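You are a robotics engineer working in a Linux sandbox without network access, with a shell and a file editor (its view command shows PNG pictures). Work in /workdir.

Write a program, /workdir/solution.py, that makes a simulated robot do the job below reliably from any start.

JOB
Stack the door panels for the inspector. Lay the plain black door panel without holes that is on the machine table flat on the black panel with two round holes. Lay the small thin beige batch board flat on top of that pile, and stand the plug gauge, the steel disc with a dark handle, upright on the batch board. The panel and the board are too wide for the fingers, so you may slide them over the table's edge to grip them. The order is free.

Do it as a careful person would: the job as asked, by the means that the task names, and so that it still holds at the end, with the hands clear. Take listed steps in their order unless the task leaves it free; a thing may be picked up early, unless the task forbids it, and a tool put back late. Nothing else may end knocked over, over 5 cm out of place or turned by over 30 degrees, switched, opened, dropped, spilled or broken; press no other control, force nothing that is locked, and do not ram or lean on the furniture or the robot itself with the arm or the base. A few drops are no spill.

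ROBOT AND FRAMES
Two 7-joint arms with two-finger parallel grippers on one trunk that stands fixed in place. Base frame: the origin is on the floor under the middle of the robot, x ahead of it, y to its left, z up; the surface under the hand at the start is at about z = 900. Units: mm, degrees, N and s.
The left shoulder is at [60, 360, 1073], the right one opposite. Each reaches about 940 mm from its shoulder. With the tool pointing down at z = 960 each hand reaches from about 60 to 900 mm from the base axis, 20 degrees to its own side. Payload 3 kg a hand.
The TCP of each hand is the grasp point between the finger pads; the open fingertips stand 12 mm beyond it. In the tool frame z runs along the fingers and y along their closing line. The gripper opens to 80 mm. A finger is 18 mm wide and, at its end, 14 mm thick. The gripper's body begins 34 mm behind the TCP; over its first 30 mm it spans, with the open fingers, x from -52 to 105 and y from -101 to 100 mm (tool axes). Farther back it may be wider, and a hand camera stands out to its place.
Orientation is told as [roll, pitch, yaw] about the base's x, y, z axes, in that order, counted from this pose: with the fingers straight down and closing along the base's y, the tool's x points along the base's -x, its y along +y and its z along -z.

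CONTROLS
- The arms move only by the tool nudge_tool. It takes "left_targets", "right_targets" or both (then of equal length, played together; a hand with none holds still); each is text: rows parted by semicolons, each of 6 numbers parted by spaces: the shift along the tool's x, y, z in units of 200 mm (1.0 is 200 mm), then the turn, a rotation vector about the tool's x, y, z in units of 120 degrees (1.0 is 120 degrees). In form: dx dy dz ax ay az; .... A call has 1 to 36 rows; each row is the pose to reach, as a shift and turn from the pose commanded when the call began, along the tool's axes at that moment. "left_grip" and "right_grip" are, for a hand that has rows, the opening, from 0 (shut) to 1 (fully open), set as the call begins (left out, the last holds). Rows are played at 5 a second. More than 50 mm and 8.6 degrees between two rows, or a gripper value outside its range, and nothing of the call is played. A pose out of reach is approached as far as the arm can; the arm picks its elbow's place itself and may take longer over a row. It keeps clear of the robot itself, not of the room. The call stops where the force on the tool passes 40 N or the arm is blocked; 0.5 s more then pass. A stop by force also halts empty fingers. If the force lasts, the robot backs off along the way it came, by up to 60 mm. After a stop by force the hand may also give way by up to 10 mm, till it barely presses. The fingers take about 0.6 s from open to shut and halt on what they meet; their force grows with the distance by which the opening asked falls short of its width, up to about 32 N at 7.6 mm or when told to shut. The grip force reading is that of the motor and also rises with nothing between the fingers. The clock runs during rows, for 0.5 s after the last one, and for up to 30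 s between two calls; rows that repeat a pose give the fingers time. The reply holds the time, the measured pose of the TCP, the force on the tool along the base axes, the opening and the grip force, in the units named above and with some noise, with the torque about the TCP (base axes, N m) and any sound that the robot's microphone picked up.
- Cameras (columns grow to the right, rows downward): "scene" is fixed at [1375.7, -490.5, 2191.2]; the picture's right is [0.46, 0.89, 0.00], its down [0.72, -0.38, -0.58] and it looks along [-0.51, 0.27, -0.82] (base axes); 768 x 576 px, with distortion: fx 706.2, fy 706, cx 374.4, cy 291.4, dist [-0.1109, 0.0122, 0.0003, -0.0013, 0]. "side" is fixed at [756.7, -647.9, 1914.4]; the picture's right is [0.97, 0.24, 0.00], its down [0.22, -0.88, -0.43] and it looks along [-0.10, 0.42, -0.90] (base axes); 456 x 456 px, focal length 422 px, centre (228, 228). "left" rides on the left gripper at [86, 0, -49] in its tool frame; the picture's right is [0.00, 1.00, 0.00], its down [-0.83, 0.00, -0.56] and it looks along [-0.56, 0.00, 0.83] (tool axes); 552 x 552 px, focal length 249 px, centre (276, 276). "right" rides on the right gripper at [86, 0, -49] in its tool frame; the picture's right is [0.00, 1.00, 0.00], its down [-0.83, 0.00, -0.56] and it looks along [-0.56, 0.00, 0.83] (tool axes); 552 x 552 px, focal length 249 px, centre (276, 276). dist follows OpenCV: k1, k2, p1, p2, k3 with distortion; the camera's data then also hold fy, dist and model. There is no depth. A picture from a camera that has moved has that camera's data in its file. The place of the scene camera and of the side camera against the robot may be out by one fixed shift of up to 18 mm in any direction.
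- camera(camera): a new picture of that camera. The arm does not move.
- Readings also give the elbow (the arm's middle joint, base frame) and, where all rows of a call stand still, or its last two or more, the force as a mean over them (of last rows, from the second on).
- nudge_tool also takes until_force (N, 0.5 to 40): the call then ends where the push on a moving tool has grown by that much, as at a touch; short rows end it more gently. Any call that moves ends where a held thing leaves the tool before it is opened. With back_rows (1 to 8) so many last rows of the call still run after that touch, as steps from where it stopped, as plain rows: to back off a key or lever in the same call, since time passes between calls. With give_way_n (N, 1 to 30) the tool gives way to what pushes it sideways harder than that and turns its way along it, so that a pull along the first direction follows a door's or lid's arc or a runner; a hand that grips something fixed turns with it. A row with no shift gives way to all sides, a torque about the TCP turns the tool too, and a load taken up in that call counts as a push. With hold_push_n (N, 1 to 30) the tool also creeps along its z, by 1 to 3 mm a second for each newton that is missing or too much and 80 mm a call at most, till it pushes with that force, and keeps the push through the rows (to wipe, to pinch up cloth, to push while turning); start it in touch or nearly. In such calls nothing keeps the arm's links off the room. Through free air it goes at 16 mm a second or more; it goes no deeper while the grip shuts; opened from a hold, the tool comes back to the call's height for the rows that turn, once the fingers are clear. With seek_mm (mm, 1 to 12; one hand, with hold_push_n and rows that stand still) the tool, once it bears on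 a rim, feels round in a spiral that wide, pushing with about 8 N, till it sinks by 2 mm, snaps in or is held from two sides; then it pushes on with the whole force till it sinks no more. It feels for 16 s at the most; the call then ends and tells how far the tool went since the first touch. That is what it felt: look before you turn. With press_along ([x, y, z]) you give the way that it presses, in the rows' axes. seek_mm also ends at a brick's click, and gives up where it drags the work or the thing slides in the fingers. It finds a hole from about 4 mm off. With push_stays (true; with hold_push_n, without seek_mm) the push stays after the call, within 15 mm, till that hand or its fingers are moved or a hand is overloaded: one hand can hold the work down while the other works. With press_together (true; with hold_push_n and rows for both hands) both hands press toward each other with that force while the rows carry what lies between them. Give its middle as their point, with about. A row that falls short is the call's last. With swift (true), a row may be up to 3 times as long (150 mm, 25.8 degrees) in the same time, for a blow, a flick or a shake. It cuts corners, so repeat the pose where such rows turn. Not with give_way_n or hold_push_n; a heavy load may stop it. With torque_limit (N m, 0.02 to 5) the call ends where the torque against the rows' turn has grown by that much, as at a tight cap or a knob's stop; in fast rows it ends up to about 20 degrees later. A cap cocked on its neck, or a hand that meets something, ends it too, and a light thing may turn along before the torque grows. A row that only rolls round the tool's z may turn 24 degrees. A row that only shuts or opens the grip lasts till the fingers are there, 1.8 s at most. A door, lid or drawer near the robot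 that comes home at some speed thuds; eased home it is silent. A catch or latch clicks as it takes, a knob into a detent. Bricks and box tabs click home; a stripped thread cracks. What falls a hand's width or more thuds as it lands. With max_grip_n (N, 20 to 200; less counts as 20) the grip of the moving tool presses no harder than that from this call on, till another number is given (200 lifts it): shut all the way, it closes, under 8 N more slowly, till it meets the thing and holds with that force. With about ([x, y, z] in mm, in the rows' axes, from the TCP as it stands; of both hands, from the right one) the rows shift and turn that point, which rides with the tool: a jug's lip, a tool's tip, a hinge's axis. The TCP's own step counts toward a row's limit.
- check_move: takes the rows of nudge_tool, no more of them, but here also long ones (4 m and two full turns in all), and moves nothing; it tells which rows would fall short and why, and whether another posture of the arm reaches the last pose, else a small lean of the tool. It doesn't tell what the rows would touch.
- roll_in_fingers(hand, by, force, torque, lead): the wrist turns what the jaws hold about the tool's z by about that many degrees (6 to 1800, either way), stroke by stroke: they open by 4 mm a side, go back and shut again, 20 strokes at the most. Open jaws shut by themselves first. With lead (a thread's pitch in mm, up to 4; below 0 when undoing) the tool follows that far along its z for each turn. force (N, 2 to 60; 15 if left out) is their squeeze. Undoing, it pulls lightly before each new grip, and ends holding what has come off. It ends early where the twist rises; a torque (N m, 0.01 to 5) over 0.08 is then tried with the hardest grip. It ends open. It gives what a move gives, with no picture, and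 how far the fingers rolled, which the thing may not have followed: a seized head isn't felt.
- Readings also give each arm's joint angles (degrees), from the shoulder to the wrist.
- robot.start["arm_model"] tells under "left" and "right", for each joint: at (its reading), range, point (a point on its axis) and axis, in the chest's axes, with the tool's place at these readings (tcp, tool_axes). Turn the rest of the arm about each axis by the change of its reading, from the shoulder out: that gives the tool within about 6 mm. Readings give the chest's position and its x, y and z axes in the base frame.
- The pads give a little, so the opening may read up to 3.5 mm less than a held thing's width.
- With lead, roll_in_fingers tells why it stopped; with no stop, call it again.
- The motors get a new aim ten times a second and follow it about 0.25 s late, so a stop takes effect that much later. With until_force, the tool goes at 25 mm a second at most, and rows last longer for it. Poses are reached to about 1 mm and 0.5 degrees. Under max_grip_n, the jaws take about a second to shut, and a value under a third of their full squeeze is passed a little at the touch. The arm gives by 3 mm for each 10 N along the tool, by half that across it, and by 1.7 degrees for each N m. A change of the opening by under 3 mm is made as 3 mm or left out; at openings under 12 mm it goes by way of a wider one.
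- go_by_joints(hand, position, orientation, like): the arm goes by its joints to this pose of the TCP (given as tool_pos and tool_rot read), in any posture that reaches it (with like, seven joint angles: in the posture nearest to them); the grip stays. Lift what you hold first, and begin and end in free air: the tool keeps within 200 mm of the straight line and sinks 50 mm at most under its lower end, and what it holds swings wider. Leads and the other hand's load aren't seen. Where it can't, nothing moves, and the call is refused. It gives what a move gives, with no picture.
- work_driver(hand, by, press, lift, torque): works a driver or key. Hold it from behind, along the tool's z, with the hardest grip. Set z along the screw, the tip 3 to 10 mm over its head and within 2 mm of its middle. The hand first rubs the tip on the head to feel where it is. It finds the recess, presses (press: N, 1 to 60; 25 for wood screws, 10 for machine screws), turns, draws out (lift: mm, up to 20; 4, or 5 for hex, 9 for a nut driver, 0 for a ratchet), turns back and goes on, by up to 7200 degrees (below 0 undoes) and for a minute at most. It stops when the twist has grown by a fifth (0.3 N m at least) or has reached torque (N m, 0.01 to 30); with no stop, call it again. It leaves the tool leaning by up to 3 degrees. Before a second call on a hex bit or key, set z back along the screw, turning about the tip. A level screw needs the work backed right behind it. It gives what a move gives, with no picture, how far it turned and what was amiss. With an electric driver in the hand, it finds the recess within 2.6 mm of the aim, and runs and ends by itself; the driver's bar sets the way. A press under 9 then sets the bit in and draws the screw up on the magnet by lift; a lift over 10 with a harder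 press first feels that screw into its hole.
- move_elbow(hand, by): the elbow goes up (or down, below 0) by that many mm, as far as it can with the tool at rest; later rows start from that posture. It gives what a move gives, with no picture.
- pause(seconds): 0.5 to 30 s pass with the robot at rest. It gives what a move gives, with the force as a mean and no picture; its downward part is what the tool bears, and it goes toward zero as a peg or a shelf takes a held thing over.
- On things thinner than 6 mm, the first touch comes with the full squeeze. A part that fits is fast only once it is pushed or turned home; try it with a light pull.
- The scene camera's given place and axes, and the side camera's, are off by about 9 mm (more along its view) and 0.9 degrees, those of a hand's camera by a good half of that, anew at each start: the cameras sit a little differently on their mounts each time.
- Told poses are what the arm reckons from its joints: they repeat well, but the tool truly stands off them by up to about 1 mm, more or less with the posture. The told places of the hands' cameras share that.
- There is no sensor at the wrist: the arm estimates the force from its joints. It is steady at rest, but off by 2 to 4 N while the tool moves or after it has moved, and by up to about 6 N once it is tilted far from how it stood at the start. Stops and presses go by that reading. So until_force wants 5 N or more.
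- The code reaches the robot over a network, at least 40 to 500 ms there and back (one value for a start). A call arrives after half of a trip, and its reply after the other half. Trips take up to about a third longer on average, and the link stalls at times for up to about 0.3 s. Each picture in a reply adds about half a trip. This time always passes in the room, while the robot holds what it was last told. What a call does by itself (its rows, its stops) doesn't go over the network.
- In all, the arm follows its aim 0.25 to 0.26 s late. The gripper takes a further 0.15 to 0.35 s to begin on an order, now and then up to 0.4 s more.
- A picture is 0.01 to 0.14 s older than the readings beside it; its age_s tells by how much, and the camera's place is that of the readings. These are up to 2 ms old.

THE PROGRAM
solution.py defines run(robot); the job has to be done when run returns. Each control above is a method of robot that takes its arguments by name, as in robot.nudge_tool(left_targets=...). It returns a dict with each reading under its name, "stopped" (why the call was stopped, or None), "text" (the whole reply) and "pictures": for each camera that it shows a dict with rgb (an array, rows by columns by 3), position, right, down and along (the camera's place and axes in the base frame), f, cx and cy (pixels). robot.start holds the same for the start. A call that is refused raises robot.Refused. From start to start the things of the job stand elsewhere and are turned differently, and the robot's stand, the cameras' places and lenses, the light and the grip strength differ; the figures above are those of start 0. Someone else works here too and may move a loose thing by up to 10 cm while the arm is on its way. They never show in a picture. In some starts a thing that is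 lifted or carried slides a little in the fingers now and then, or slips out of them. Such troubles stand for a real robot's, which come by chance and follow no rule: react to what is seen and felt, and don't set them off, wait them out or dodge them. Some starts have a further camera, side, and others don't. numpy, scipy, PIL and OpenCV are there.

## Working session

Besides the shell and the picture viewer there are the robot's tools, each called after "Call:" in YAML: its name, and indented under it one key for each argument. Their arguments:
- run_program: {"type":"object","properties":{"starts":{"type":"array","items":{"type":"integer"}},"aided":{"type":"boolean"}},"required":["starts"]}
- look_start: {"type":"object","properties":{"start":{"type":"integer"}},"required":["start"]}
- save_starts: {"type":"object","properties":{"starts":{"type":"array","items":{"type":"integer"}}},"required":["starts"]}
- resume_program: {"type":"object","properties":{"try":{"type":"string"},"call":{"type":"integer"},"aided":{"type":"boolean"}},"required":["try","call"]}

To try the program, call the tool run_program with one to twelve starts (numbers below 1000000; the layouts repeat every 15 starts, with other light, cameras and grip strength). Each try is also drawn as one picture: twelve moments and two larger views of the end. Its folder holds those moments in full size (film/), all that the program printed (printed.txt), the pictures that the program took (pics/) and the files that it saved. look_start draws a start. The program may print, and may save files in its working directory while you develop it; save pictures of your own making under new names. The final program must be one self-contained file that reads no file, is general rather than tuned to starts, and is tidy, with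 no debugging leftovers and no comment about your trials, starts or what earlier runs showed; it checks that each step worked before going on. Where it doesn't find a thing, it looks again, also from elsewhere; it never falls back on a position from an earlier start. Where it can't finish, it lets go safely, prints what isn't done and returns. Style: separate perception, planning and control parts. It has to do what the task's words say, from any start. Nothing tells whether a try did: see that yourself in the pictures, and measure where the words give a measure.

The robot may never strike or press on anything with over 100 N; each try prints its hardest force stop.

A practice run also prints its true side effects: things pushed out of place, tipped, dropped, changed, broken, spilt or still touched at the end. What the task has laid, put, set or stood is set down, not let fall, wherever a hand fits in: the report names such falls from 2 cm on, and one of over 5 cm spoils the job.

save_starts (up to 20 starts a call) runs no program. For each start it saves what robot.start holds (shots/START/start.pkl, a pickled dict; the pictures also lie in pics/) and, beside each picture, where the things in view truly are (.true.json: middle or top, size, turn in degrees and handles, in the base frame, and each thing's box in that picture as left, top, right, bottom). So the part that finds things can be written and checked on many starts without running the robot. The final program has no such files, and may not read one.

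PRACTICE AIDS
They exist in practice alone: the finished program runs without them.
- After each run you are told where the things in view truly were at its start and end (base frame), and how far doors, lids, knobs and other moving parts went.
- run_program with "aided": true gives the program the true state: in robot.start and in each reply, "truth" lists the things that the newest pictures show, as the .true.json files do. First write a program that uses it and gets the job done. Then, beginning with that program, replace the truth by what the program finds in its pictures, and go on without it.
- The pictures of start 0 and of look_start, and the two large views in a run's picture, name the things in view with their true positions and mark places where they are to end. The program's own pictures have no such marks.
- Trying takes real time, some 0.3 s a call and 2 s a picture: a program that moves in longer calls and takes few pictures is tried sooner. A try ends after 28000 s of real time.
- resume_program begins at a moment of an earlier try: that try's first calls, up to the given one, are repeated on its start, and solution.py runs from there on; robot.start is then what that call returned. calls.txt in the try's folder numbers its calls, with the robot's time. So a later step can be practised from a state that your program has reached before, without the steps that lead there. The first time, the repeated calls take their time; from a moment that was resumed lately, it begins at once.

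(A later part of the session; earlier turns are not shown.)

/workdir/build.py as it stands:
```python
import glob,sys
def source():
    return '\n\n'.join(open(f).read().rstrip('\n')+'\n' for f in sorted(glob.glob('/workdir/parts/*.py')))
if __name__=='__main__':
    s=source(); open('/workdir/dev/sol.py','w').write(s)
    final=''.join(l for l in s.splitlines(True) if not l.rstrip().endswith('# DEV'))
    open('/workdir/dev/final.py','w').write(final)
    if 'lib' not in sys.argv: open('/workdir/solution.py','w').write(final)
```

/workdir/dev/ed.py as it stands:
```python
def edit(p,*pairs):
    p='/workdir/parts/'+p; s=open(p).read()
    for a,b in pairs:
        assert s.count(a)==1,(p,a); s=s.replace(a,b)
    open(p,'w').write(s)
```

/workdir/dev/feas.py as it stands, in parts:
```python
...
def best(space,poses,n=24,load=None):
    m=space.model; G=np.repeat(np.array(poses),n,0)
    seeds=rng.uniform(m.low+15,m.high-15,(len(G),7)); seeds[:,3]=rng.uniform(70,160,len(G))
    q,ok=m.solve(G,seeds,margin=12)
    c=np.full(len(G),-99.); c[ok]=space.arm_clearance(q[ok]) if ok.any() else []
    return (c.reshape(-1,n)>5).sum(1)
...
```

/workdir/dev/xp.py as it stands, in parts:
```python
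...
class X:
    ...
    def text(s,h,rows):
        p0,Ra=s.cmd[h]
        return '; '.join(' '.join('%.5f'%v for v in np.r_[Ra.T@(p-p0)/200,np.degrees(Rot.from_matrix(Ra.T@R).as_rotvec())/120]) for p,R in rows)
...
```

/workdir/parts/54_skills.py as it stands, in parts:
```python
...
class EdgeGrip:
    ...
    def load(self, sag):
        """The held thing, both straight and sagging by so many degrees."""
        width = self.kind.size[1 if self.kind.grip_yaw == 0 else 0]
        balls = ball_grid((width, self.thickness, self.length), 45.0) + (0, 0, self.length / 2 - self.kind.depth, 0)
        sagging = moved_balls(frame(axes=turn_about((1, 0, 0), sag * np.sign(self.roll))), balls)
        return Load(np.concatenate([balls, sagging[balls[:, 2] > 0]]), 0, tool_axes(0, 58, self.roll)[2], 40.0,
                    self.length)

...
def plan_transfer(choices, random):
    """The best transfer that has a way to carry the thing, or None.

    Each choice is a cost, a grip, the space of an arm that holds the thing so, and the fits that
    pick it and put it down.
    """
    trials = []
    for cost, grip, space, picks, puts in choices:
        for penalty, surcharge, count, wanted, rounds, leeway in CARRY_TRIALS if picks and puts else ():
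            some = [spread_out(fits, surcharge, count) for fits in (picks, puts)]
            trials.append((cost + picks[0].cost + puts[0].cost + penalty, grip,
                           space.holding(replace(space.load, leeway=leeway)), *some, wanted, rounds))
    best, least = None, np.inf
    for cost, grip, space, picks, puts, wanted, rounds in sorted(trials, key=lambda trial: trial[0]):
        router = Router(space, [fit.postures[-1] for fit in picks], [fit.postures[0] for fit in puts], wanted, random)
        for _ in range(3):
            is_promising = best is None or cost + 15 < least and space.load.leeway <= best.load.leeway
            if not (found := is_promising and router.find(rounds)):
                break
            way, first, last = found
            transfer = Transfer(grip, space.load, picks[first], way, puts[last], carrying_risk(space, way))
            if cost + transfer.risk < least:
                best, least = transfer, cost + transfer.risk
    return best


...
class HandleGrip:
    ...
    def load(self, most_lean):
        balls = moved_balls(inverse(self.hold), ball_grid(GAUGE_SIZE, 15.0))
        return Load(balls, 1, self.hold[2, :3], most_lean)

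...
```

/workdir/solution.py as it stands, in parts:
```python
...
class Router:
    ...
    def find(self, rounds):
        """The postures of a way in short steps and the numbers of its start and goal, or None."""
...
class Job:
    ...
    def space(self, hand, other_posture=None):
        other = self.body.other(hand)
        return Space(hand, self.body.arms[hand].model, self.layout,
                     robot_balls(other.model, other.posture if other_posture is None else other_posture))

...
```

```bash
cd /workdir && python3 build.py && python3 dev/lint.py; cp solution.py out/final_v4.py; diff out/final_v3.py solution.py; ls runs | grep -E "start9[01][0-9]$"
```

```text
unused ['plain']
long []
3121 lines
['print(f"Setback: {setback}.")', 'print(f"Not done: {\'; \'.join(undone)}." if undone else "Done: the pile is stacked and the hands are clear.")']
42a43,47
> def pitch_of(tools):
>     """By how many degrees the fingers point below the level."""
>     return np.degrees(np.arcsin(np.clip(-tools[..., 2, 2], -1, 1)))
> 
> 
1389,1390c1394,1395
<     length: float = 0.0         # of a flat thing: if it slips, it lands on its far edge and falls flat behind that
<     leeway: float = 0.0         # by how much the rule that it would then stay on the table is eased
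---
>     length: float = 0.0         # of a flat thing, along the fingers
>     leeway: float = 0.0         # by how much the rule that it would stay on the table after a slip is eased
1399a1405
>     STEEP = 78.0                # a flat thing that lands on its edge at this tilt may fall either way
1436a1443,1455
>     def _load_middles(self, tools):
>         return tools[:, :3, :3] @ self.load.balls[:, :3].mean(0) + tools[:, :3, 3]
> 
>     def landing_depth(self, tools):
>         """How far inside the table's edge the load would come to lie if it slipped.
> 
>         A flat thing lands on its far edge and falls flat behind that or, if it hangs steeply, perhaps ahead of it.
>         """
>         ahead = tools[:, :3, 2] * (1, 1, 0)
>         behind, beyond = (self.layout.depth_of(self._load_middles(tools) + self.load.length / 2 * (ahead + fall))
>                           for fall in (-unit(ahead + 1e-9), unit(ahead + 1e-9)))
>         return np.minimum(behind, beyond + 15 * np.maximum(0, self.STEEP - pitch_of(tools)))
> 
1439,1441d1457
<         middles = tools[:, :3, :3] @ self.load.balls[:, :3].mean(0) + tools[:, :3, 3]
<         ahead = tools[:, :3, 2] * (1, 1, 0)
<         landings = middles + self.load.length / 2 * (ahead - unit(ahead + 1e-9))
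1444,1445c1460,1461
<                        (self.layout.depth_of(landings) + self.load.leeway) / 2,
<                        10 + (self.layout.table_height + 330 - middles[:, 2]) / 10], axis=0)
---
>                        (self.landing_depth(tools) + self.load.leeway) / 2,
>                        10 + (self.layout.table_height + 330 - self._load_middles(tools)[:, 2]) / 10], axis=0)
1505a1522,1526
> def step_lengths(tools):
>     """The steps between tool poses, counted in rows of a brisk move."""
>     return np.array([max(np.divide(pose_gap(a, b), (38, 6))) for a, b in itertools.pairwise(tools)])
> 
> 
2096a2118
>     risk: float
2100c2122
<         return self.pick.cost + self.put.cost + self.load.leeway / 3
---
>         return self.pick.cost + self.put.cost + self.load.leeway / 3 + self.risk
2115a2138,2144
> def carrying_risk(space, way):
>     """The cost of a way that is longer than usual, or leads where a slip would drop the load off the table."""
>     tools = space.model.tools(way)
>     lengths, is_exposed = step_lengths(tools), space.landing_depth(tools[1:]) < 20
>     return 150 * math.tanh((max(0.0, lengths.sum() - 25) / 2 + 5 * lengths[is_exposed].sum()) / 150)
> 
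> 
2128,2133c2157,2168
<     for _, grip, space, picks, puts, wanted, rounds in sorted(trials, key=lambda trial: trial[0]):
<         found = Router(space, [fit.postures[-1] for fit in picks], [fit.postures[0] for fit in puts],
<                        wanted, random).find(rounds)
<         if found:
<             return Transfer(grip, space.load, picks[found[1]], found[0], puts[found[2]])
<     return None
---
>     best, least = None, np.inf
>     for cost, grip, space, picks, puts, wanted, rounds in sorted(trials, key=lambda trial: trial[0]):
>         router = Router(space, [fit.postures[-1] for fit in picks], [fit.postures[0] for fit in puts], wanted, random)
>         for _ in range(3):
>             is_promising = best is None or cost + 15 < least and space.load.leeway <= best.load.leeway
>             if not (found := is_promising and router.find(rounds)):
>                 break
>             way, first, last = found
>             transfer = Transfer(grip, space.load, picks[first], way, puts[last], carrying_risk(space, way))
>             if cost + transfer.risk < least:
>                 best, least = transfer, cost + transfer.risk
>     return best
2585,2587c2620
<         tools = self.model.tools(way)
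<         gaps = np.array([pose_gap(a, b) for a, b in itertools.pairwise(tools)]) / (38, 6)
<         rows = np.maximum(gaps.max(1), np.abs(np.diff(way, axis=0)).max(1) / 6)
---
>         rows = np.maximum(step_lengths(self.model.tools(way)), np.abs(np.diff(way, axis=0)).max(1) / 6)
```

```bash
cd /workdir && python3 - <<'E'
import sys; sys.path.insert(0,'dev')
from ed import edit
edit('54_skills.py',
("""            is_promising = best is None or cost + 15 < least and space.load.leeway <= best.load.leeway
            if not (found := is_promising and router.find(rounds)):
                break
""","""            if best and (cost >= least - 15 or space.load.leeway > best.load.leeway):
                break
            if not (found := router.find(rounds)):
                break
"""),
("""    pick it and put it down.
""","""    pick it and put it down. The search goes on while a less risky way could make a clearly better one.
"""))
E
python3 build.py && python3 dev/lint.py | head -3; cp solution.py out/final_v4.py; cd dev && OMP_NUM_THREADS=1 python3 slidesim.py board 1 0 3 6 | cut -c1-170
```

```text
unused ['plain']
long []
3122 lines
3 0 n=2 t=22 (61,-793,-17) rLE(31,-973,-17) rPR(31,-972,0) | rows 81 steep 37 off 0 maxpitch 89 foot 28/72 lee 0 cl 21 len 1619/1856 => r o0 t50 pick 24 put 4/37
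6 0 n=1 t=10 (74,-952,26) rPR(31,-1132,0) | rows 24 steep 0 off 0 maxpitch 56 foot 49/72 lee 0 cl 24 len 1083/1083 => r o0 t50 pick 24 put 0/26
```

Call:
run_program:
  starts: [901,902,903,904,905,906,907,908,909,910,911,912]

```text
start 901: the program ran to its end; ended at 501 s after 246 calls; force stops 1, the hardest at 40 N; side effects: none; picture: runs/049_start901/film.png
truly, at the start (base frame, mm): door panel middle [713.0, -177.0, 909.0], turned 116.0 degrees; bored door panel middle [351.0, -622.0, 909.0], turned 14.0 degrees; batch board middle [3.0, -779.0, 903.0], turned 175.0 degrees; plug gauge middle [556.0, -448.0, 938.0], turned 28.0 degrees; second boring head middle [674.0, -237.0, 1290.0], slid to -0.0 (shut 0.0, open 192.0); second cup bit middle [675.0, -238.0, 1102.0], turned to 0.0 degrees (shut 0.0, open 360.0); second depth wheel middle [642.0, -205.0, 1398.0], turned to 180.0 degrees (shut 0.0, open 180.0); first boring head middle [846.0, -64.0, 1290.0], slid to -0.0 (shut 0.0, open 192.0); bore button middle [671.0, -819.0, 1085.0], slid to -0.0 (shut 0.0, open 5.0); first cup bit middle [847.0, -65.0, 1102.0], turned to 0.0 degrees (shut 0.0, open 360.0); motor start button middle [618.0, -872.0, 1085.0], slid to -0.0 (shut 0.0, open 5.0); counter reset button middle [568.0, -922.0, 1175.0], slid to -0.0 (shut 0.0, open 5.0); motor stop button middle [568.0, -922.0, 1085.0], slid to -0.0 (shut 0.0, open 5.0)
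truly, at the end (base frame, mm): door panel middle [355.0, -629.0, 927.0], turned -165.0 degrees; bored door panel middle [351.0, -622.0, 909.0], turned 14.0 degrees; batch board middle [356.0, -630.0, 936.0], turned -164.0 degrees; plug gauge middle [358.0, -630.0, 977.0], turned -89.0 degrees
truly, parts that move: second boring head slides from 0 (shut) to 192 (open) mm: -0 at the start, -0 to -0 on the way, -0 at the end; second cup bit turns from 0 (shut) to 360 (open) degrees: 0 at the start, 0 to 0 on the way, 0 at the end; second depth wheel turns from 0 (shut) to 180 (open) degrees: 180 at the start, 180 to 180 on the way, 180 at the end; first boring head slides from 0 (shut) to 192 (open) mm: -0 at the start, -0 to -0 on the way, -0 at the end; bore button slides from 0 (shut) to 5 (open) mm: -0 at the start, -0 to -0 on the way, -0 at the end; first cup bit turns from 0 (shut) to 360 (open) degrees: 0 at the start, 0 to 0 on the way, 0 at the end; motor start button slides from 0 (shut) to 5 (open) mm: -0 at the start, -0 to -0 on the way, -0 at the end; counter reset button slides from 0 (shut) to 5 (open) mm: -0 at the start, -0 to -0 on the way, -0 at the end
Setback: the held thing has slipped out of the fingers.
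Done: the pile is stacked and the hands are clear.

start 902: the program ran to its end; ended at 684 s after 338 calls; force stops 1, the hardest at 40 N; side effects: none; picture: runs/049_start902/film.png
truly, at the start (base frame, mm): door panel middle [266.0, 658.0, 909.0], turned 57.0 degrees; bored door panel middle [562.0, 377.0, 909.0], turned 133.0 degrees; batch board middle [887.0, 117.0, 903.0], turned 89.0 degrees; plug gauge middle [774.0, 687.0, 938.0], turned -2.0 degrees; second cup bit middle [203.0, 710.0, 1102.0], turned to 0.0 degrees (shut 0.0, open 360.0); second boring head middle [202.0, 709.0, 1290.0], slid to -0.0 (shut 0.0, open 192.0); second depth wheel middle [170.0, 678.0, 1398.0], turned to 180.0 degrees (shut 0.0, open 180.0)
truly, at the end (base frame, mm): door panel middle [567.0, 382.0, 927.0], turned 133.0 degrees; bored door panel middle [562.0, 377.0, 909.0], turned 133.0 degrees; batch board middle [565.0, 380.0, 939.0], turned 82.0 degrees; plug gauge middle [568.0, 382.0, 980.0], turned -99.0 degrees; first boring head middle [29.0, 882.0, 1290.0], slid to -0.0 (shut 0.0, open 192.0); first cup bit middle [30.0, 883.0, 1102.0], turned to 0.0 degrees (shut 0.0, open 360.0); second boring head middle [202.0, 709.0, 1290.0], slid to -0.0 (shut 0.0, open 192.0); second cup bit middle [203.0, 710.0, 1102.0], turned to 0.0 degrees (shut 0.0, open 360.0); second depth wheel middle [170.0, 678.0, 1398.0], turned to 180.0 degrees (shut 0.0, open 180.0); wood chip middle [-51.0, 972.0, 902.0], turned -15.0 degrees
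truly, parts that move: second cup bit turns from 0 (shut) to 360 (open) degrees: 0 at the start, 0 to 0 on the way, 0 at the end; second boring head slides from 0 (shut) to 192 (open) mm: -0 at the start, -0 to -0 on the way, -0 at the end; second depth wheel turns from 0 (shut) to 180 (open) degrees: 180 at the start, 180 to 180 on the way, 180 at the end; first cup bit turns from 0 (shut) to 360 (open) degrees: 0 at the start, 0 to 0 on the way, 0 at the end; first boring head slides from 0 (shut) to 192 (open) mm: -0 at the start, -0 to -0 on the way, -0 at the end; bore button slides from 0 (shut) to 5 (open) mm: -0 at the start, -0 to -0 on the way, -0 at the end; motor start button slides from 0 (shut) to 5 (open) mm: -0 at the start, -0 to -0 on the way, -0 at the end; counter reset button slides from 0 (shut) to 5 (open) mm: -0 at the start, -0 to -0 on the way, -0 at the end
Done: the pile is stacked and the hands are clear.

start 903: the program ran to its end; ended at 421 s after 187 calls; force stops 0; side effects: none; picture: runs/049_start903/film.png
truly, at the start (base frame, mm): door panel middle [741.0, -124.0, 909.0], turned 74.0 degrees; bored door panel middle [383.0, -453.0, 909.0], turned -141.0 degrees; batch board middle [91.0, -632.0, 903.0], turned -62.0 degrees; plug gauge middle [444.0, -701.0, 938.0], turned 50.0 degrees
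truly, at the end (base frame, mm): door panel middle [385.0, -457.0, 927.0], turned -142.0 degrees; bored door panel middle [382.0, -453.0, 909.0], turned -141.0 degrees; batch board middle [383.0, -457.0, 936.0], turned -132.0 degrees; plug gauge middle [382.0, -457.0, 977.0], turned 51.0 degrees
truly, parts that move: emergency stop button slides from 0 (shut) to 12 (open) mm: 0 at the start, 0 to 0 on the way, 0 at the end; mains switch turns from 0 (shut) to 90 (open) degrees: 90 at the start, 90 to 90 on the way, 90 at the end; air valve lever turns from 0 (shut) to 90 (open) degrees: 90 at the start, 90 to 90 on the way, 90 at the end; hinge arm turns from 0 (shut) to 100 (open) degrees: -0 at the start, -0 to -0 on the way, -0 at the end; hinge arm turns from 0 (shut) to 100 (open) degrees: -0 at the start, -0 to -0 on the way, -0 at the end; hinge arm turns from 0 (shut) to 100 (open) degrees: -0 at the start, -0 to -0 on the way, -0 at the end; second boring head slides from 0 (shut) to 192 (open) mm: -0 at the start, -0 to -0 on the way, -0 at the end; second cup bit turns from 0 (shut) to 360 (open) degrees: 0 at the start, 0 to 0 on the way, 0 at the end
Done: the pile is stacked and the hands are clear.

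start 904: the program ran to its end; ended at 341 s after 173 calls; force stops 0; side effects: none; picture: runs/049_start904/film.png
truly, at the start (base frame, mm): door panel middle [726.0, -235.0, 909.0], turned 105.0 degrees; bored door panel middle [370.0, -606.0, 909.0], turned -150.0 degrees; batch board middle [166.0, -804.0, 903.0], turned 139.0 degrees; plug gauge middle [697.0, -812.0, 938.0], turned 89.0 degrees; second boring head middle [745.0, -237.0, 1290.0], slid to -0.0 (shut 0.0, open 192.0); second cup bit middle [746.0, -238.0, 1102.0], turned to 0.0 degrees (shut 0.0, open 360.0); second depth wheel middle [713.0, -205.0, 1398.0], turned to 180.0 degrees (shut 0.0, open 180.0); first boring head middle [917.0, -64.0, 1290.0], slid to -0.0 (shut 0.0, open 192.0); first cup bit middle [918.0, -65.0, 1102.0], turned to 0.0 degrees (shut 0.0, open 360.0); first depth wheel middle [886.0, -33.0, 1398.0], turned to 180.0 degrees (shut 0.0, open 180.0); bore button middle [742.0, -819.0, 1085.0], slid to -0.0 (shut 0.0, open 5.0); motor start button middle [689.0, -872.0, 1085.0], slid to -0.0 (shut 0.0, open 5.0)
truly, at the end (base frame, mm): door panel middle [365.0, -603.0, 927.0], turned -150.0 degrees; bored door panel middle [370.0, -606.0, 909.0], turned -150.0 degrees; batch board middle [368.0, -595.0, 936.0], turned -155.0 degrees; plug gauge middle [367.0, -597.0, 977.0], turned 149.0 degrees
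truly, parts that move: second boring head slides from 0 (shut) to 192 (open) mm: -0 at the start, -0 to -0 on the way, -0 at the end; second cup bit turns from 0 (shut) to 360 (open) degrees: 0 at the start, 0 to 0 on the way, 0 at the end; second depth wheel turns from 0 (shut) to 180 (open) degrees: 180 at the start, 180 to 180 on the way, 180 at the end; first boring head slides from 0 (shut) to 192 (open) mm: -0 at the start, -0 to -0 on the way, -0 at the end; first cup bit turns from 0 (shut) to 360 (open) degrees: 0 at the start, 0 to 0 on the way, 0 at the end; first depth wheel turns from 0 (shut) to 180 (open) degrees: 180 at the start, 180 to 180 on the way, 180 at the end; bore button slides from 0 (shut) to 5 (open) mm: -0 at the start, -0 to -0 on the way, -0 at the end; motor start button slides from 0 (shut) to 5 (open) mm: -0 at the start, -0 to -0 on the way, -0 at the end
Setback: the held thing has slipped out of the fingers.
Done: the pile is stacked and the hands are clear.

start 905: the program ran to its end; ended at 344 s after 190 calls; force stops 0; side effects: none; picture: runs/049_start905/film.png
truly, at the start (base frame, mm): door panel middle [597.0, 369.0, 909.0], turned -101.0 degrees; bored door panel middle [666.0, -156.0, 909.0], turned 108.0 degrees; batch board middle [611.0, -535.0, 903.0], turned -173.0 degrees; plug gauge middle [904.0, 195.0, 938.0], turned 90.0 degrees; second boring head middle [644.0, 409.0, 1290.0], slid to -0.0 (shut 0.0, open 192.0); second cup bit middle [646.0, 409.0, 1102.0], turned to 0.0 degrees (shut 0.0, open 360.0); second depth wheel middle [600.0, 409.0, 1398.0], turned to 180.0 degrees (shut 0.0, open 180.0)
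truly, at the end (base frame, mm): door panel middle [662.0, -157.0, 927.0], turned -72.0 degrees; bored door panel middle [666.0, -156.0, 909.0], turned 108.0 degrees; batch board middle [661.0, -155.0, 936.0], turned -72.0 degrees; plug gauge middle [661.0, -156.0, 977.0], turned 110.0 degrees
truly, parts that move: second boring head slides from 0 (shut) to 192 (open) mm: -0 at the start, -0 to -0 on the way, -0 at the end; second cup bit turns from 0 (shut) to 360 (open) degrees: 0 at the start, 0 to 0 on the way, 0 at the end; second depth wheel turns from 0 (shut) to 180 (open) degrees: 180 at the start, 180 to 180 on the way, 180 at the end; first boring head slides from 0 (shut) to 192 (open) mm: -0 at the start, -0 to -0 on the way, -0 at the end; first cup bit turns from 0 (shut) to 360 (open) degrees: 0 at the start, 0 to 0 on the way, 0 at the end; hinge arm turns from 0 (shut) to 100 (open) degrees: -0 at the start, -0 to -0 on the way, -0 at the end; hinge arm turns from 0 (shut) to 100 (open) degrees: -0 at the start, -0 to -0 on the way, -0 at the end; hinge arm turns from 0 (shut) to 100 (open) degrees: -0 at the start, -0 to -0 on the way, -0 at the end
Done: the pile is stacked and the hands are clear.

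start 906: the program ran to its end; ended at 529 s after 233 calls; force stops 4, the hardest at 40 N; side effects: none; picture: runs/049_start906/film.png
truly, at the start (base frame, mm): door panel middle [536.0, 515.0, 909.0], turned -154.0 degrees; bored door panel middle [601.0, -175.0, 909.0], turned 0.0 degrees; batch board middle [471.0, -496.0, 903.0], turned 25.0 degrees; plug gauge middle [771.0, 6.0, 938.0], turned 70.0 degrees; emergency stop button middle [933.0, -370.0, 1090.0], slid to 0.0 (shut 0.0, open 12.0); mains switch middle [950.0, -365.0, 1175.0], turned to 90.0 degrees (shut 0.0, open 90.0); hinge arm middle [697.0, -679.0, 940.0], turned to -0.0 degrees (shut 0.0, open 100.0); air valve lever middle [937.0, -491.0, 1120.0], turned to 90.0 degrees (shut 0.0, open 90.0); drill head switch middle [949.0, -295.0, 1085.0], turned to 0.0 degrees (shut 0.0, open 90.0); cup hinge middle [715.0, -678.0, 910.0], turned -88.0 degrees; second head switch middle [949.0, -235.0, 1085.0], turned to 90.0 degrees (shut 0.0, open 90.0); hinge arm middle [775.0, -679.0, 940.0], turned to -0.0 degrees (shut 0.0, open 100.0)
truly, at the end (base frame, mm): door panel middle [601.0, -169.0, 927.0], turned 180.0 degrees; bored door panel middle [601.0, -175.0, 909.0], turned 0.0 degrees; batch board middle [602.0, -169.0, 936.0], turned -10.0 degrees; plug gauge middle [602.0, -170.0, 977.0], turned 70.0 degrees
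truly, parts that move: emergency stop button slides from 0 (shut) to 12 (open) mm: 0 at the start, 0 to 0 on the way, 0 at the end; mains switch turns from 0 (shut) to 90 (open) degrees: 90 at the start, 90 to 90 on the way, 90 at the end; hinge arm turns from 0 (shut) to 100 (open) degrees: -0 at the start, -0 to -0 on the way, -0 at the end; air valve lever turns from 0 (shut) to 90 (open) degrees: 90 at the start, 90 to 90 on the way, 90 at the end; drill head switch turns from 0 (shut) to 90 (open) degrees: 0 at the start, 0 to 0 on the way, 0 at the end; second head switch turns from 0 (shut) to 90 (open) degrees: 90 at the start, 90 to 90 on the way, 90 at the end; hinge arm turns from 0 (shut) to 100 (open) degrees: -0 at the start, -0 to -0 on the way, -0 at the end; second boring head slides from 0 (shut) to 192 (open) mm: -0 at the start, -0 to -0 on the way, -0 at the end
Done: the pile is stacked and the hands are clear.

start 907: the program ran to its end; ended at 446 s after 204 calls; force stops 2, the hardest at 40 N; side effects: none; picture: runs/049_start907/film.png
truly, at the start (base frame, mm): door panel middle [827.0, -116.0, 909.0], turned -166.0 degrees; bored door panel middle [465.0, -590.0, 909.0], turned -141.0 degrees; batch board middle [188.0, -706.0, 903.0], turned 155.0 degrees; plug gauge middle [665.0, -417.0, 938.0], turned -20.0 degrees; second cup bit middle [781.0, -202.0, 1102.0], turned to 0.0 degrees (shut 0.0, open 360.0)
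truly, at the end (base frame, mm): door panel middle [466.0, -591.0, 927.0], turned -142.0 degrees; bored door panel middle [465.0, -591.0, 909.0], turned -141.0 degrees; batch board middle [464.0, -590.0, 936.0], turned -152.0 degrees; plug gauge middle [463.0, -590.0, 977.0], turned -21.0 degrees
truly, parts that move: second cup bit turns from 0 (shut) to 360 (open) degrees: 0 at the start, 0 to 0 on the way, 0 at the end; first head switch turns from 0 (shut) to 90 (open) degrees: 90 at the start, 90 to 90 on the way, 90 at the end; motor stop button slides from 0 (shut) to 5 (open) mm: -0 at the start, -0 to -0 on the way, -0 at the end; second head switch turns from 0 (shut) to 90 (open) degrees: 90 at the start, 90 to 90 on the way, 90 at the end; second boring head slides from 0 (shut) to 192 (open) mm: -0 at the start, -0 to -0 on the way, -0 at the end; second depth wheel turns from 0 (shut) to 180 (open) degrees: 180 at the start, 180 to 180 on the way, 180 at the end; first cup bit turns from 0 (shut) to 360 (open) degrees: 0 at the start, 0 to 0 on the way, 0 at the end; first boring head slides from 0 (shut) to 192 (open) mm: -0 at the start, -0 to -0 on the way, -0 at the end
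Done: the pile is stacked and the hands are clear.

start 908: the program ran to its end; ended at 522 s after 239 calls; force stops 2, the hardest at 40 N; side effects: none; picture: runs/049_start908/film.png
truly, at the start (base frame, mm): door panel middle [791.0, -180.0, 909.0], turned -82.0 degrees; bored door panel middle [337.0, -605.0, 909.0], turned 47.0 degrees; batch board middle [51.0, -817.0, 903.0], turned -168.0 degrees; plug gauge middle [702.0, -505.0, 938.0], turned 165.0 degrees; second cup bit middle [746.0, -238.0, 1102.0], turned to 0.0 degrees (shut 0.0, open 360.0); second boring head middle [745.0, -237.0, 1290.0], slid to -0.0 (shut 0.0, open 192.0); second depth wheel middle [713.0, -205.0, 1398.0], turned to 180.0 degrees (shut 0.0, open 180.0); first cup bit middle [918.0, -65.0, 1102.0], turned to 0.0 degrees (shut 0.0, open 360.0)
truly, at the end (base frame, mm): door panel middle [338.0, -606.0, 927.0], turned 47.0 degrees; bored door panel middle [336.0, -605.0, 909.0], turned 47.0 degrees; batch board middle [337.0, -607.0, 936.0], turned -133.0 degrees; plug gauge middle [339.0, -607.0, 977.0], turned 26.0 degrees
truly, parts that move: second cup bit turns from 0 (shut) to 360 (open) degrees: 0 at the start, 0 to 0 on the way, 0 at the end; second boring head slides from 0 (shut) to 192 (open) mm: -0 at the start, -0 to -0 on the way, -0 at the end; second depth wheel turns from 0 (shut) to 180 (open) degrees: 180 at the start, 180 to 180 on the way, 180 at the end; first cup bit turns from 0 (shut) to 360 (open) degrees: 0 at the start, 0 to 0 on the way, 0 at the end; first boring head slides from 0 (shut) to 192 (open) mm: -0 at the start, -0 to -0 on the way, -0 at the end; hinge arm turns from 0 (shut) to 100 (open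) degrees: -0 at the start, -0 to -0 on the way, -0 at the end; hinge arm turns from 0 (shut) to 100 (open) degrees: -0 at the start, -0 to -0 on the way, -0 at the end; hinge arm turns from 0 (shut) to 100 (open) degrees: -0 at the start, -0 to -0 on the way, -0 at the end
Setback: the held thing has slipped out of the fingers.
Setback: the held thing has slipped out of the fingers.
Done: the pile is stacked and the hands are clear.

start 909: the program ran to its end; ended at 409 s after 216 calls; force stops 0; side effects: none; picture: runs/049_start909/film.png
truly, at the start (base frame, mm): door panel middle [569.0, 236.0, 909.0], turned -115.0 degrees; bored door panel middle [579.0, -190.0, 909.0], turned -96.0 degrees; batch board middle [522.0, -554.0, 903.0], turned 40.0 degrees; plug gauge middle [820.0, -275.0, 938.0], turned -150.0 degrees; second cup bit middle [596.0, 309.0, 1102.0], turned to 0.0 degrees (shut 0.0, open 360.0); second boring head middle [594.0, 309.0, 1290.0], slid to -0.0 (shut 0.0, open 192.0); second depth wheel middle [550.0, 309.0, 1398.0], turned to 180.0 degrees (shut 0.0, open 180.0); bore button middle [1004.0, -105.0, 1085.0], slid to -0.0 (shut 0.0, open 5.0); motor start button middle [1004.0, -180.0, 1085.0], slid to -0.0 (shut 0.0, open 5.0)
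truly, at the end (base frame, mm): door panel middle [580.0, -191.0, 927.0], turned -96.0 degrees; bored door panel middle [580.0, -190.0, 909.0], turned -96.0 degrees; batch board middle [582.0, -192.0, 936.0], turned -86.0 degrees; plug gauge middle [582.0, -192.0, 977.0], turned -71.0 degrees
truly, parts that move: second cup bit turns from 0 (shut) to 360 (open) degrees: 0 at the start, 0 to 0 on the way, 0 at the end; second boring head slides from 0 (shut) to 192 (open) mm: -0 at the start, -0 to -0 on the way, -0 at the end; second depth wheel turns from 0 (shut) to 180 (open) degrees: 180 at the start, 180 to 180 on the way, 180 at the end; bore button slides from 0 (shut) to 5 (open) mm: -0 at the start, -0 to -0 on the way, -0 at the end; motor start button slides from 0 (shut) to 5 (open) mm: -0 at the start, -0 to -0 on the way, -0 at the end; first depth wheel turns from 0 (shut) to 180 (open) degrees: 180 at the start, 180 to 180 on the way, 180 at the end; first boring head slides from 0 (shut) to 192 (open) mm: -0 at the start, -0 to -0 on the way, -0 at the end; first cup bit turns from 0 (shut) to 360 (open) degrees: 0 at the start, 0 to 0 on the way, 0 at the end
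Setback: the batch board is not where it was taken to be.
Done: the pile is stacked and the hands are clear.

start 910: the program ran to its end; ended at 373 s after 194 calls; force stops 0; side effects: none; picture: runs/049_start910/film.png
truly, at the start (base frame, mm): door panel middle [609.0, 604.0, 909.0], turned -88.0 degrees; bored door panel middle [605.0, -56.0, 909.0], turned -50.0 degrees; batch board middle [507.0, -390.0, 903.0], turned 25.0 degrees; plug gauge middle [870.0, 188.0, 938.0], turned -5.0 degrees; second cup bit middle [596.0, 609.0, 1102.0], turned to 0.0 degrees (shut 0.0, open 360.0); second boring head middle [594.0, 609.0, 1290.0], slid to -0.0 (shut 0.0, open 192.0); hinge arm middle [747.0, -529.0, 940.0], turned to -0.0 degrees (shut 0.0, open 100.0)
truly, at the end (base frame, mm): door panel middle [609.0, -52.0, 927.0], turned 130.0 degrees; bored door panel middle [605.0, -56.0, 909.0], turned -50.0 degrees; batch board middle [609.0, -51.0, 936.0], turned 140.0 degrees; plug gauge middle [604.0, -50.0, 977.0], turned -165.0 degrees
truly, parts that move: second cup bit turns from 0 (shut) to 360 (open) degrees: 0 at the start, 0 to 0 on the way, 0 at the end; second boring head slides from 0 (shut) to 192 (open) mm: -0 at the start, -0 to -0 on the way, -0 at the end; hinge arm turns from 0 (shut) to 100 (open) degrees: -0 at the start, -0 to -0 on the way, -0 at the end; second depth wheel turns from 0 (shut) to 180 (open) degrees: 180 at the start, 180 to 180 on the way, 180 at the end; first boring head slides from 0 (shut) to 192 (open) mm: -0 at the start, -0 to -0 on the way, -0 at the end; first cup bit turns from 0 (shut) to 360 (open) degrees: 0 at the start, 0 to 0 on the way, 0 at the end; hinge arm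 turns from 0 (shut) to 100 (open) degrees: -0 at the start, -0 to -0 on the way, -0 at the end; hinge arm turns from 0 (shut) to 100 (open) degrees: -0 at the start, -0 to -0 on the way, -0 at the end
Done: the pile is stacked and the hands are clear.

start 911: the program ran to its end; ended at 495 s after 240 calls; force stops 0; side effects: none; picture: runs/049_start911/film.png
truly, at the start (base frame, mm): door panel middle [560.0, 481.0, 909.0], turned -99.0 degrees; bored door panel middle [645.0, -176.0, 909.0], turned 101.0 degrees; batch board middle [538.0, -471.0, 903.0], turned 23.0 degrees; plug gauge middle [642.0, 191.0, 938.0], turned -99.0 degrees; second cup bit middle [496.0, 409.0, 1102.0], turned to 0.0 degrees (shut 0.0, open 360.0); second boring head middle [494.0, 409.0, 1290.0], slid to -0.0 (shut 0.0, open 192.0); bore button middle [904.0, -5.0, 1085.0], slid to -0.0 (shut 0.0, open 5.0); motor start button middle [904.0, -80.0, 1085.0], slid to -0.0 (shut 0.0, open 5.0); emergency stop button middle [883.0, -420.0, 1090.0], slid to 0.0 (shut 0.0, open 12.0); drill head switch middle [899.0, -345.0, 1085.0], turned to 0.0 degrees (shut 0.0, open 90.0); mains switch middle [900.0, -415.0, 1175.0], turned to 90.0 degrees (shut 0.0, open 90.0); second head switch middle [899.0, -285.0, 1085.0], turned to 90.0 degrees (shut 0.0, open 90.0); motor stop button middle [904.0, -150.0, 1085.0], slid to -0.0 (shut 0.0, open 5.0); counter reset button middle [904.0, -150.0, 1175.0], slid to -0.0 (shut 0.0, open 5.0); first head switch middle [899.0, -225.0, 1085.0], turned to 90.0 degrees (shut 0.0, open 90.0)
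truly, at the end (base frame, mm): door panel middle [640.0, -178.0, 927.0], turned -79.0 degrees; bored door panel middle [645.0, -176.0, 909.0], turned 101.0 degrees; batch board middle [638.0, -159.0, 936.0], turned 92.0 degrees; plug gauge middle [638.0, -158.0, 977.0], turned -178.0 degrees; first depth wheel middle [450.0, 653.0, 1398.0], turned to 180.0 degrees (shut 0.0, open 180.0)
truly, parts that move: second cup bit turns from 0 (shut) to 360 (open) degrees: 0 at the start, 0 to 0 on the way, 0 at the end; second boring head slides from 0 (shut) to 192 (open) mm: -0 at the start, -0 to -0 on the way, -0 at the end; bore button slides from 0 (shut) to 5 (open) mm: -0 at the start, -0 to -0 on the way, -0 at the end; motor start button slides from 0 (shut) to 5 (open) mm: -0 at the start, -0 to -0 on the way, -0 at the end; emergency stop button slides from 0 (shut) to 12 (open) mm: 0 at the start, 0 to 0 on the way, 0 at the end; drill head switch turns from 0 (shut) to 90 (open) degrees: 0 at the start, 0 to 0 on the way, 0 at the end; mains switch turns from 0 (shut) to 90 (open) degrees: 90 at the start, 90 to 90 on the way, 90 at the end; second head switch turns from 0 (shut) to 90 (open) degrees: 90 at the start, 90 to 90 on the way, 90 at the end
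Setback: the right arm has not come into the planned posture.
Setback: the held thing has slipped out of the fingers.
Done: the pile is stacked and the hands are clear.

start 912: the program ran to its end; ended at 462 s after 230 calls; force stops 1, the hardest at 40 N; side effects: none; picture: runs/049_start912/film.png
truly, at the start (base frame, mm): door panel middle [478.0, 446.0, 909.0], turned -58.0 degrees; bored door panel middle [443.0, 24.0, 909.0], turned 95.0 degrees; batch board middle [401.0, -260.0, 903.0], turned -8.0 degrees; plug gauge middle [864.0, -26.0, 938.0], turned 11.0 degrees; second cup bit middle [496.0, 509.0, 1102.0], turned to 0.0 degrees (shut 0.0, open 360.0); mains switch middle [900.0, -315.0, 1175.0], turned to 90.0 degrees (shut 0.0, open 90.0); emergency stop button middle [883.0, -320.0, 1090.0], slid to 0.0 (shut 0.0, open 12.0); drill head switch middle [899.0, -245.0, 1085.0], turned to 0.0 degrees (shut 0.0, open 90.0); second head switch middle [899.0, -185.0, 1085.0], turned to 90.0 degrees (shut 0.0, open 90.0); second boring head middle [494.0, 509.0, 1290.0], slid to -0.0 (shut 0.0, open 192.0); first head switch middle [899.0, -125.0, 1085.0], turned to 90.0 degrees (shut 0.0, open 90.0); air valve lever middle [887.0, -441.0, 1120.0], turned to 90.0 degrees (shut 0.0, open 90.0); counter reset button middle [904.0, -50.0, 1175.0], slid to -0.0 (shut 0.0, open 5.0); motor stop button middle [904.0, -50.0, 1085.0], slid to -0.0 (shut 0.0, open 5.0); second depth wheel middle [449.0, 509.0, 1398.0], turned to 180.0 degrees (shut 0.0, open 180.0); bore button middle [904.0, 95.0, 1085.0], slid to -0.0 (shut 0.0, open 5.0)
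truly, at the end (base frame, mm): door panel middle [448.0, 23.0, 927.0], turned 95.0 degrees; bored door panel middle [443.0, 24.0, 909.0], turned 95.0 degrees; batch board middle [446.0, 24.0, 936.0], turned 85.0 degrees; plug gauge middle [445.0, 24.0, 977.0], turned 91.0 degrees
truly, parts that move: second cup bit turns from 0 (shut) to 360 (open) degrees: 0 at the start, 0 to 0 on the way, 0 at the end; mains switch turns from 0 (shut) to 90 (open) degrees: 90 at the start, 90 to 90 on the way, 90 at the end; emergency stop button slides from 0 (shut) to 12 (open) mm: 0 at the start, 0 to 0 on the way, 0 at the end; drill head switch turns from 0 (shut) to 90 (open) degrees: 0 at the start, 0 to 0 on the way, 0 at the end; second head switch turns from 0 (shut) to 90 (open) degrees: 90 at the start, 90 to 90 on the way, 90 at the end; second boring head slides from 0 (shut) to 192 (open) mm: -0 at the start, -0 to -0 on the way, -0 at the end; first head switch turns from 0 (shut) to 90 (open) degrees: 90 at the start, 90 to 90 on the way, 90 at the end; air valve lever turns from 0 (shut) to 90 (open) degrees: 90 at the start, 90 to 90 on the way, 90 at the end
Done: the pile is stacked and the hands are clear.
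```

```bash
cd /workdir
python3 - <<'E'
from PIL import Image, ImageDraw
S=Image.new('RGB',(4*480,3*360))
for i,n in enumerate(range(901,913)):
    im=Image.open(f'/workdir/runs/049_start{n}/film.png').convert('RGB'); w,h=im.size
    import glob
    f=sorted(glob.glob(f'/workdir/runs/049_start{n}/film/*.png'))[-1]
    im=Image.open(f).convert('RGB').resize((480,360)); ImageDraw.Draw(im).text((5,5),str(n),fill=(255,255,0))
    S.paste(im,((i%4)*480,(i//4)*360))
S.save('/workdir/out/ends049.png')
E
cmp solution.py out/final_v4.py && cmp solution.py runs/049_start912/solution.py && echo "solution.py is the tried version"; grep -nE "open\(|pickle|truth|# DEV|start ?[0-9]{2,}" solution.py | head
```

```text
solution.py is the tried version
```

View /workdir/out/ends049.png

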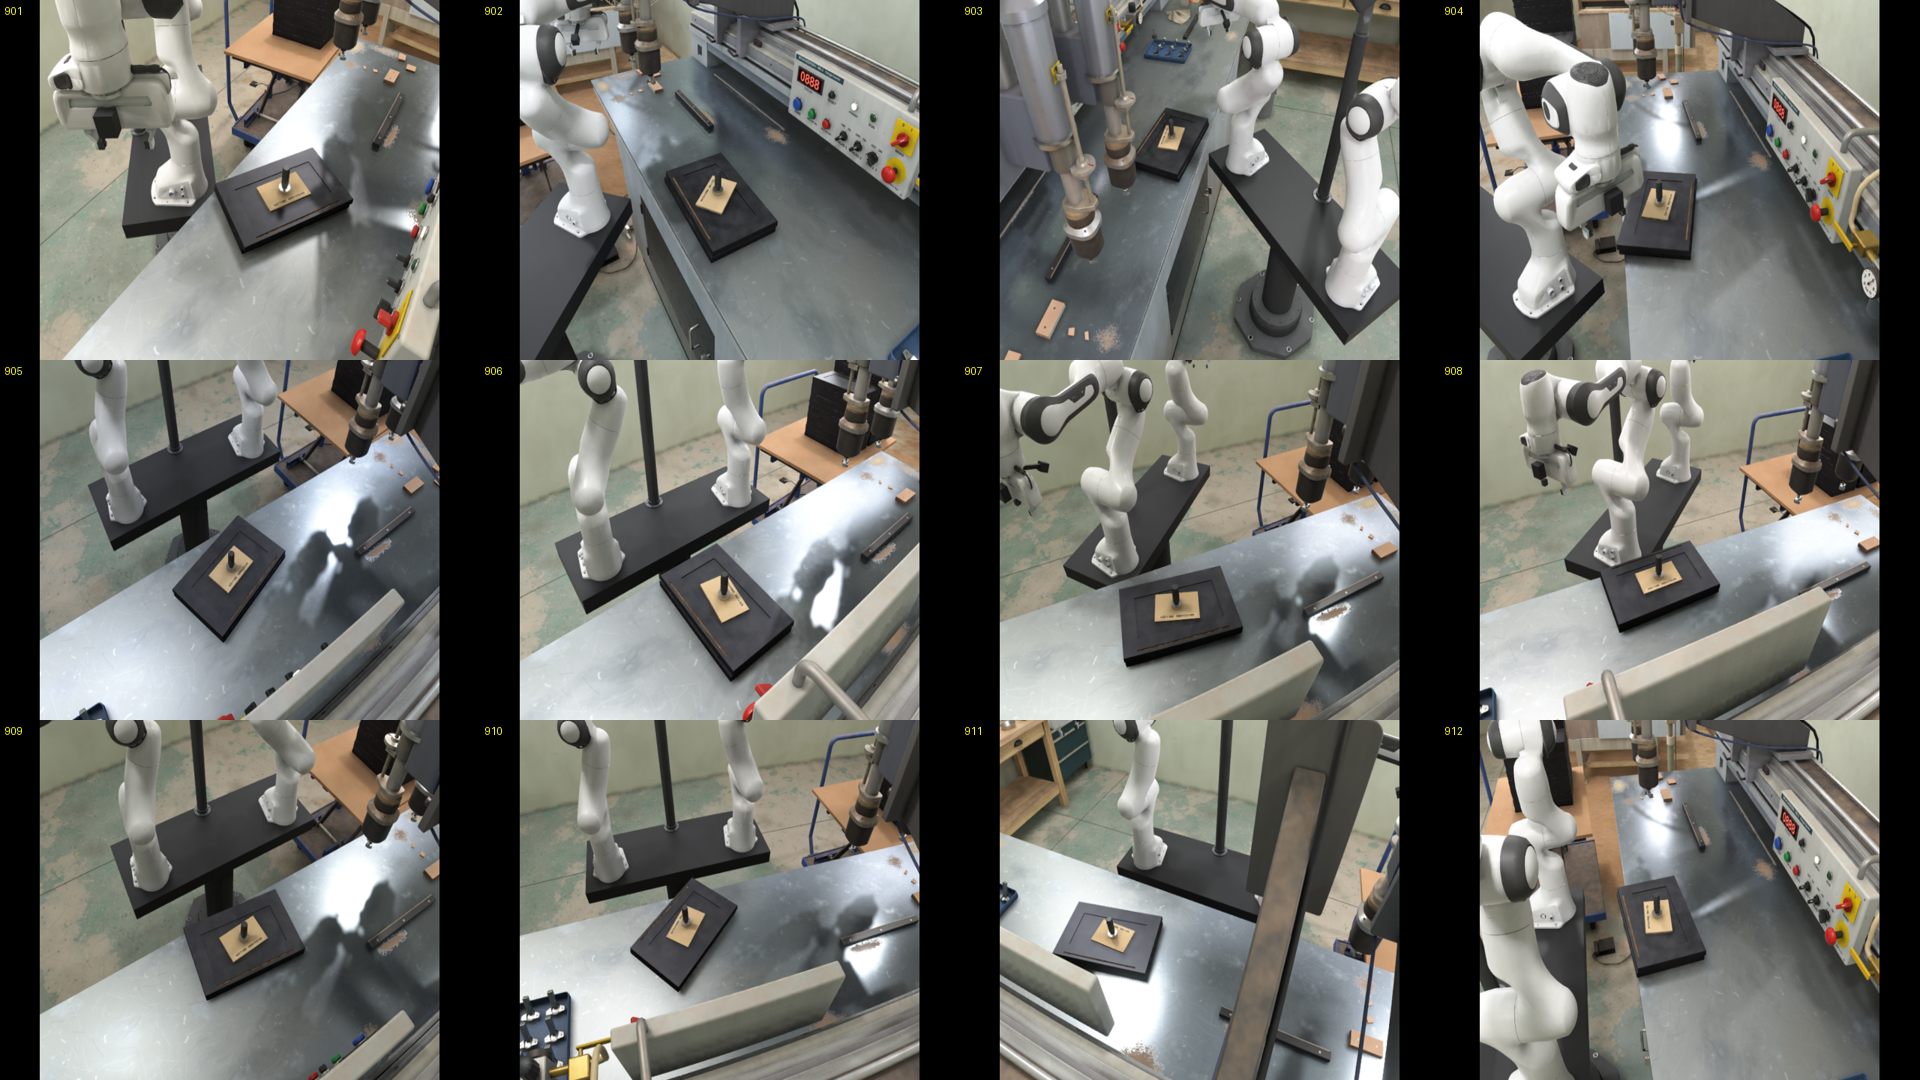

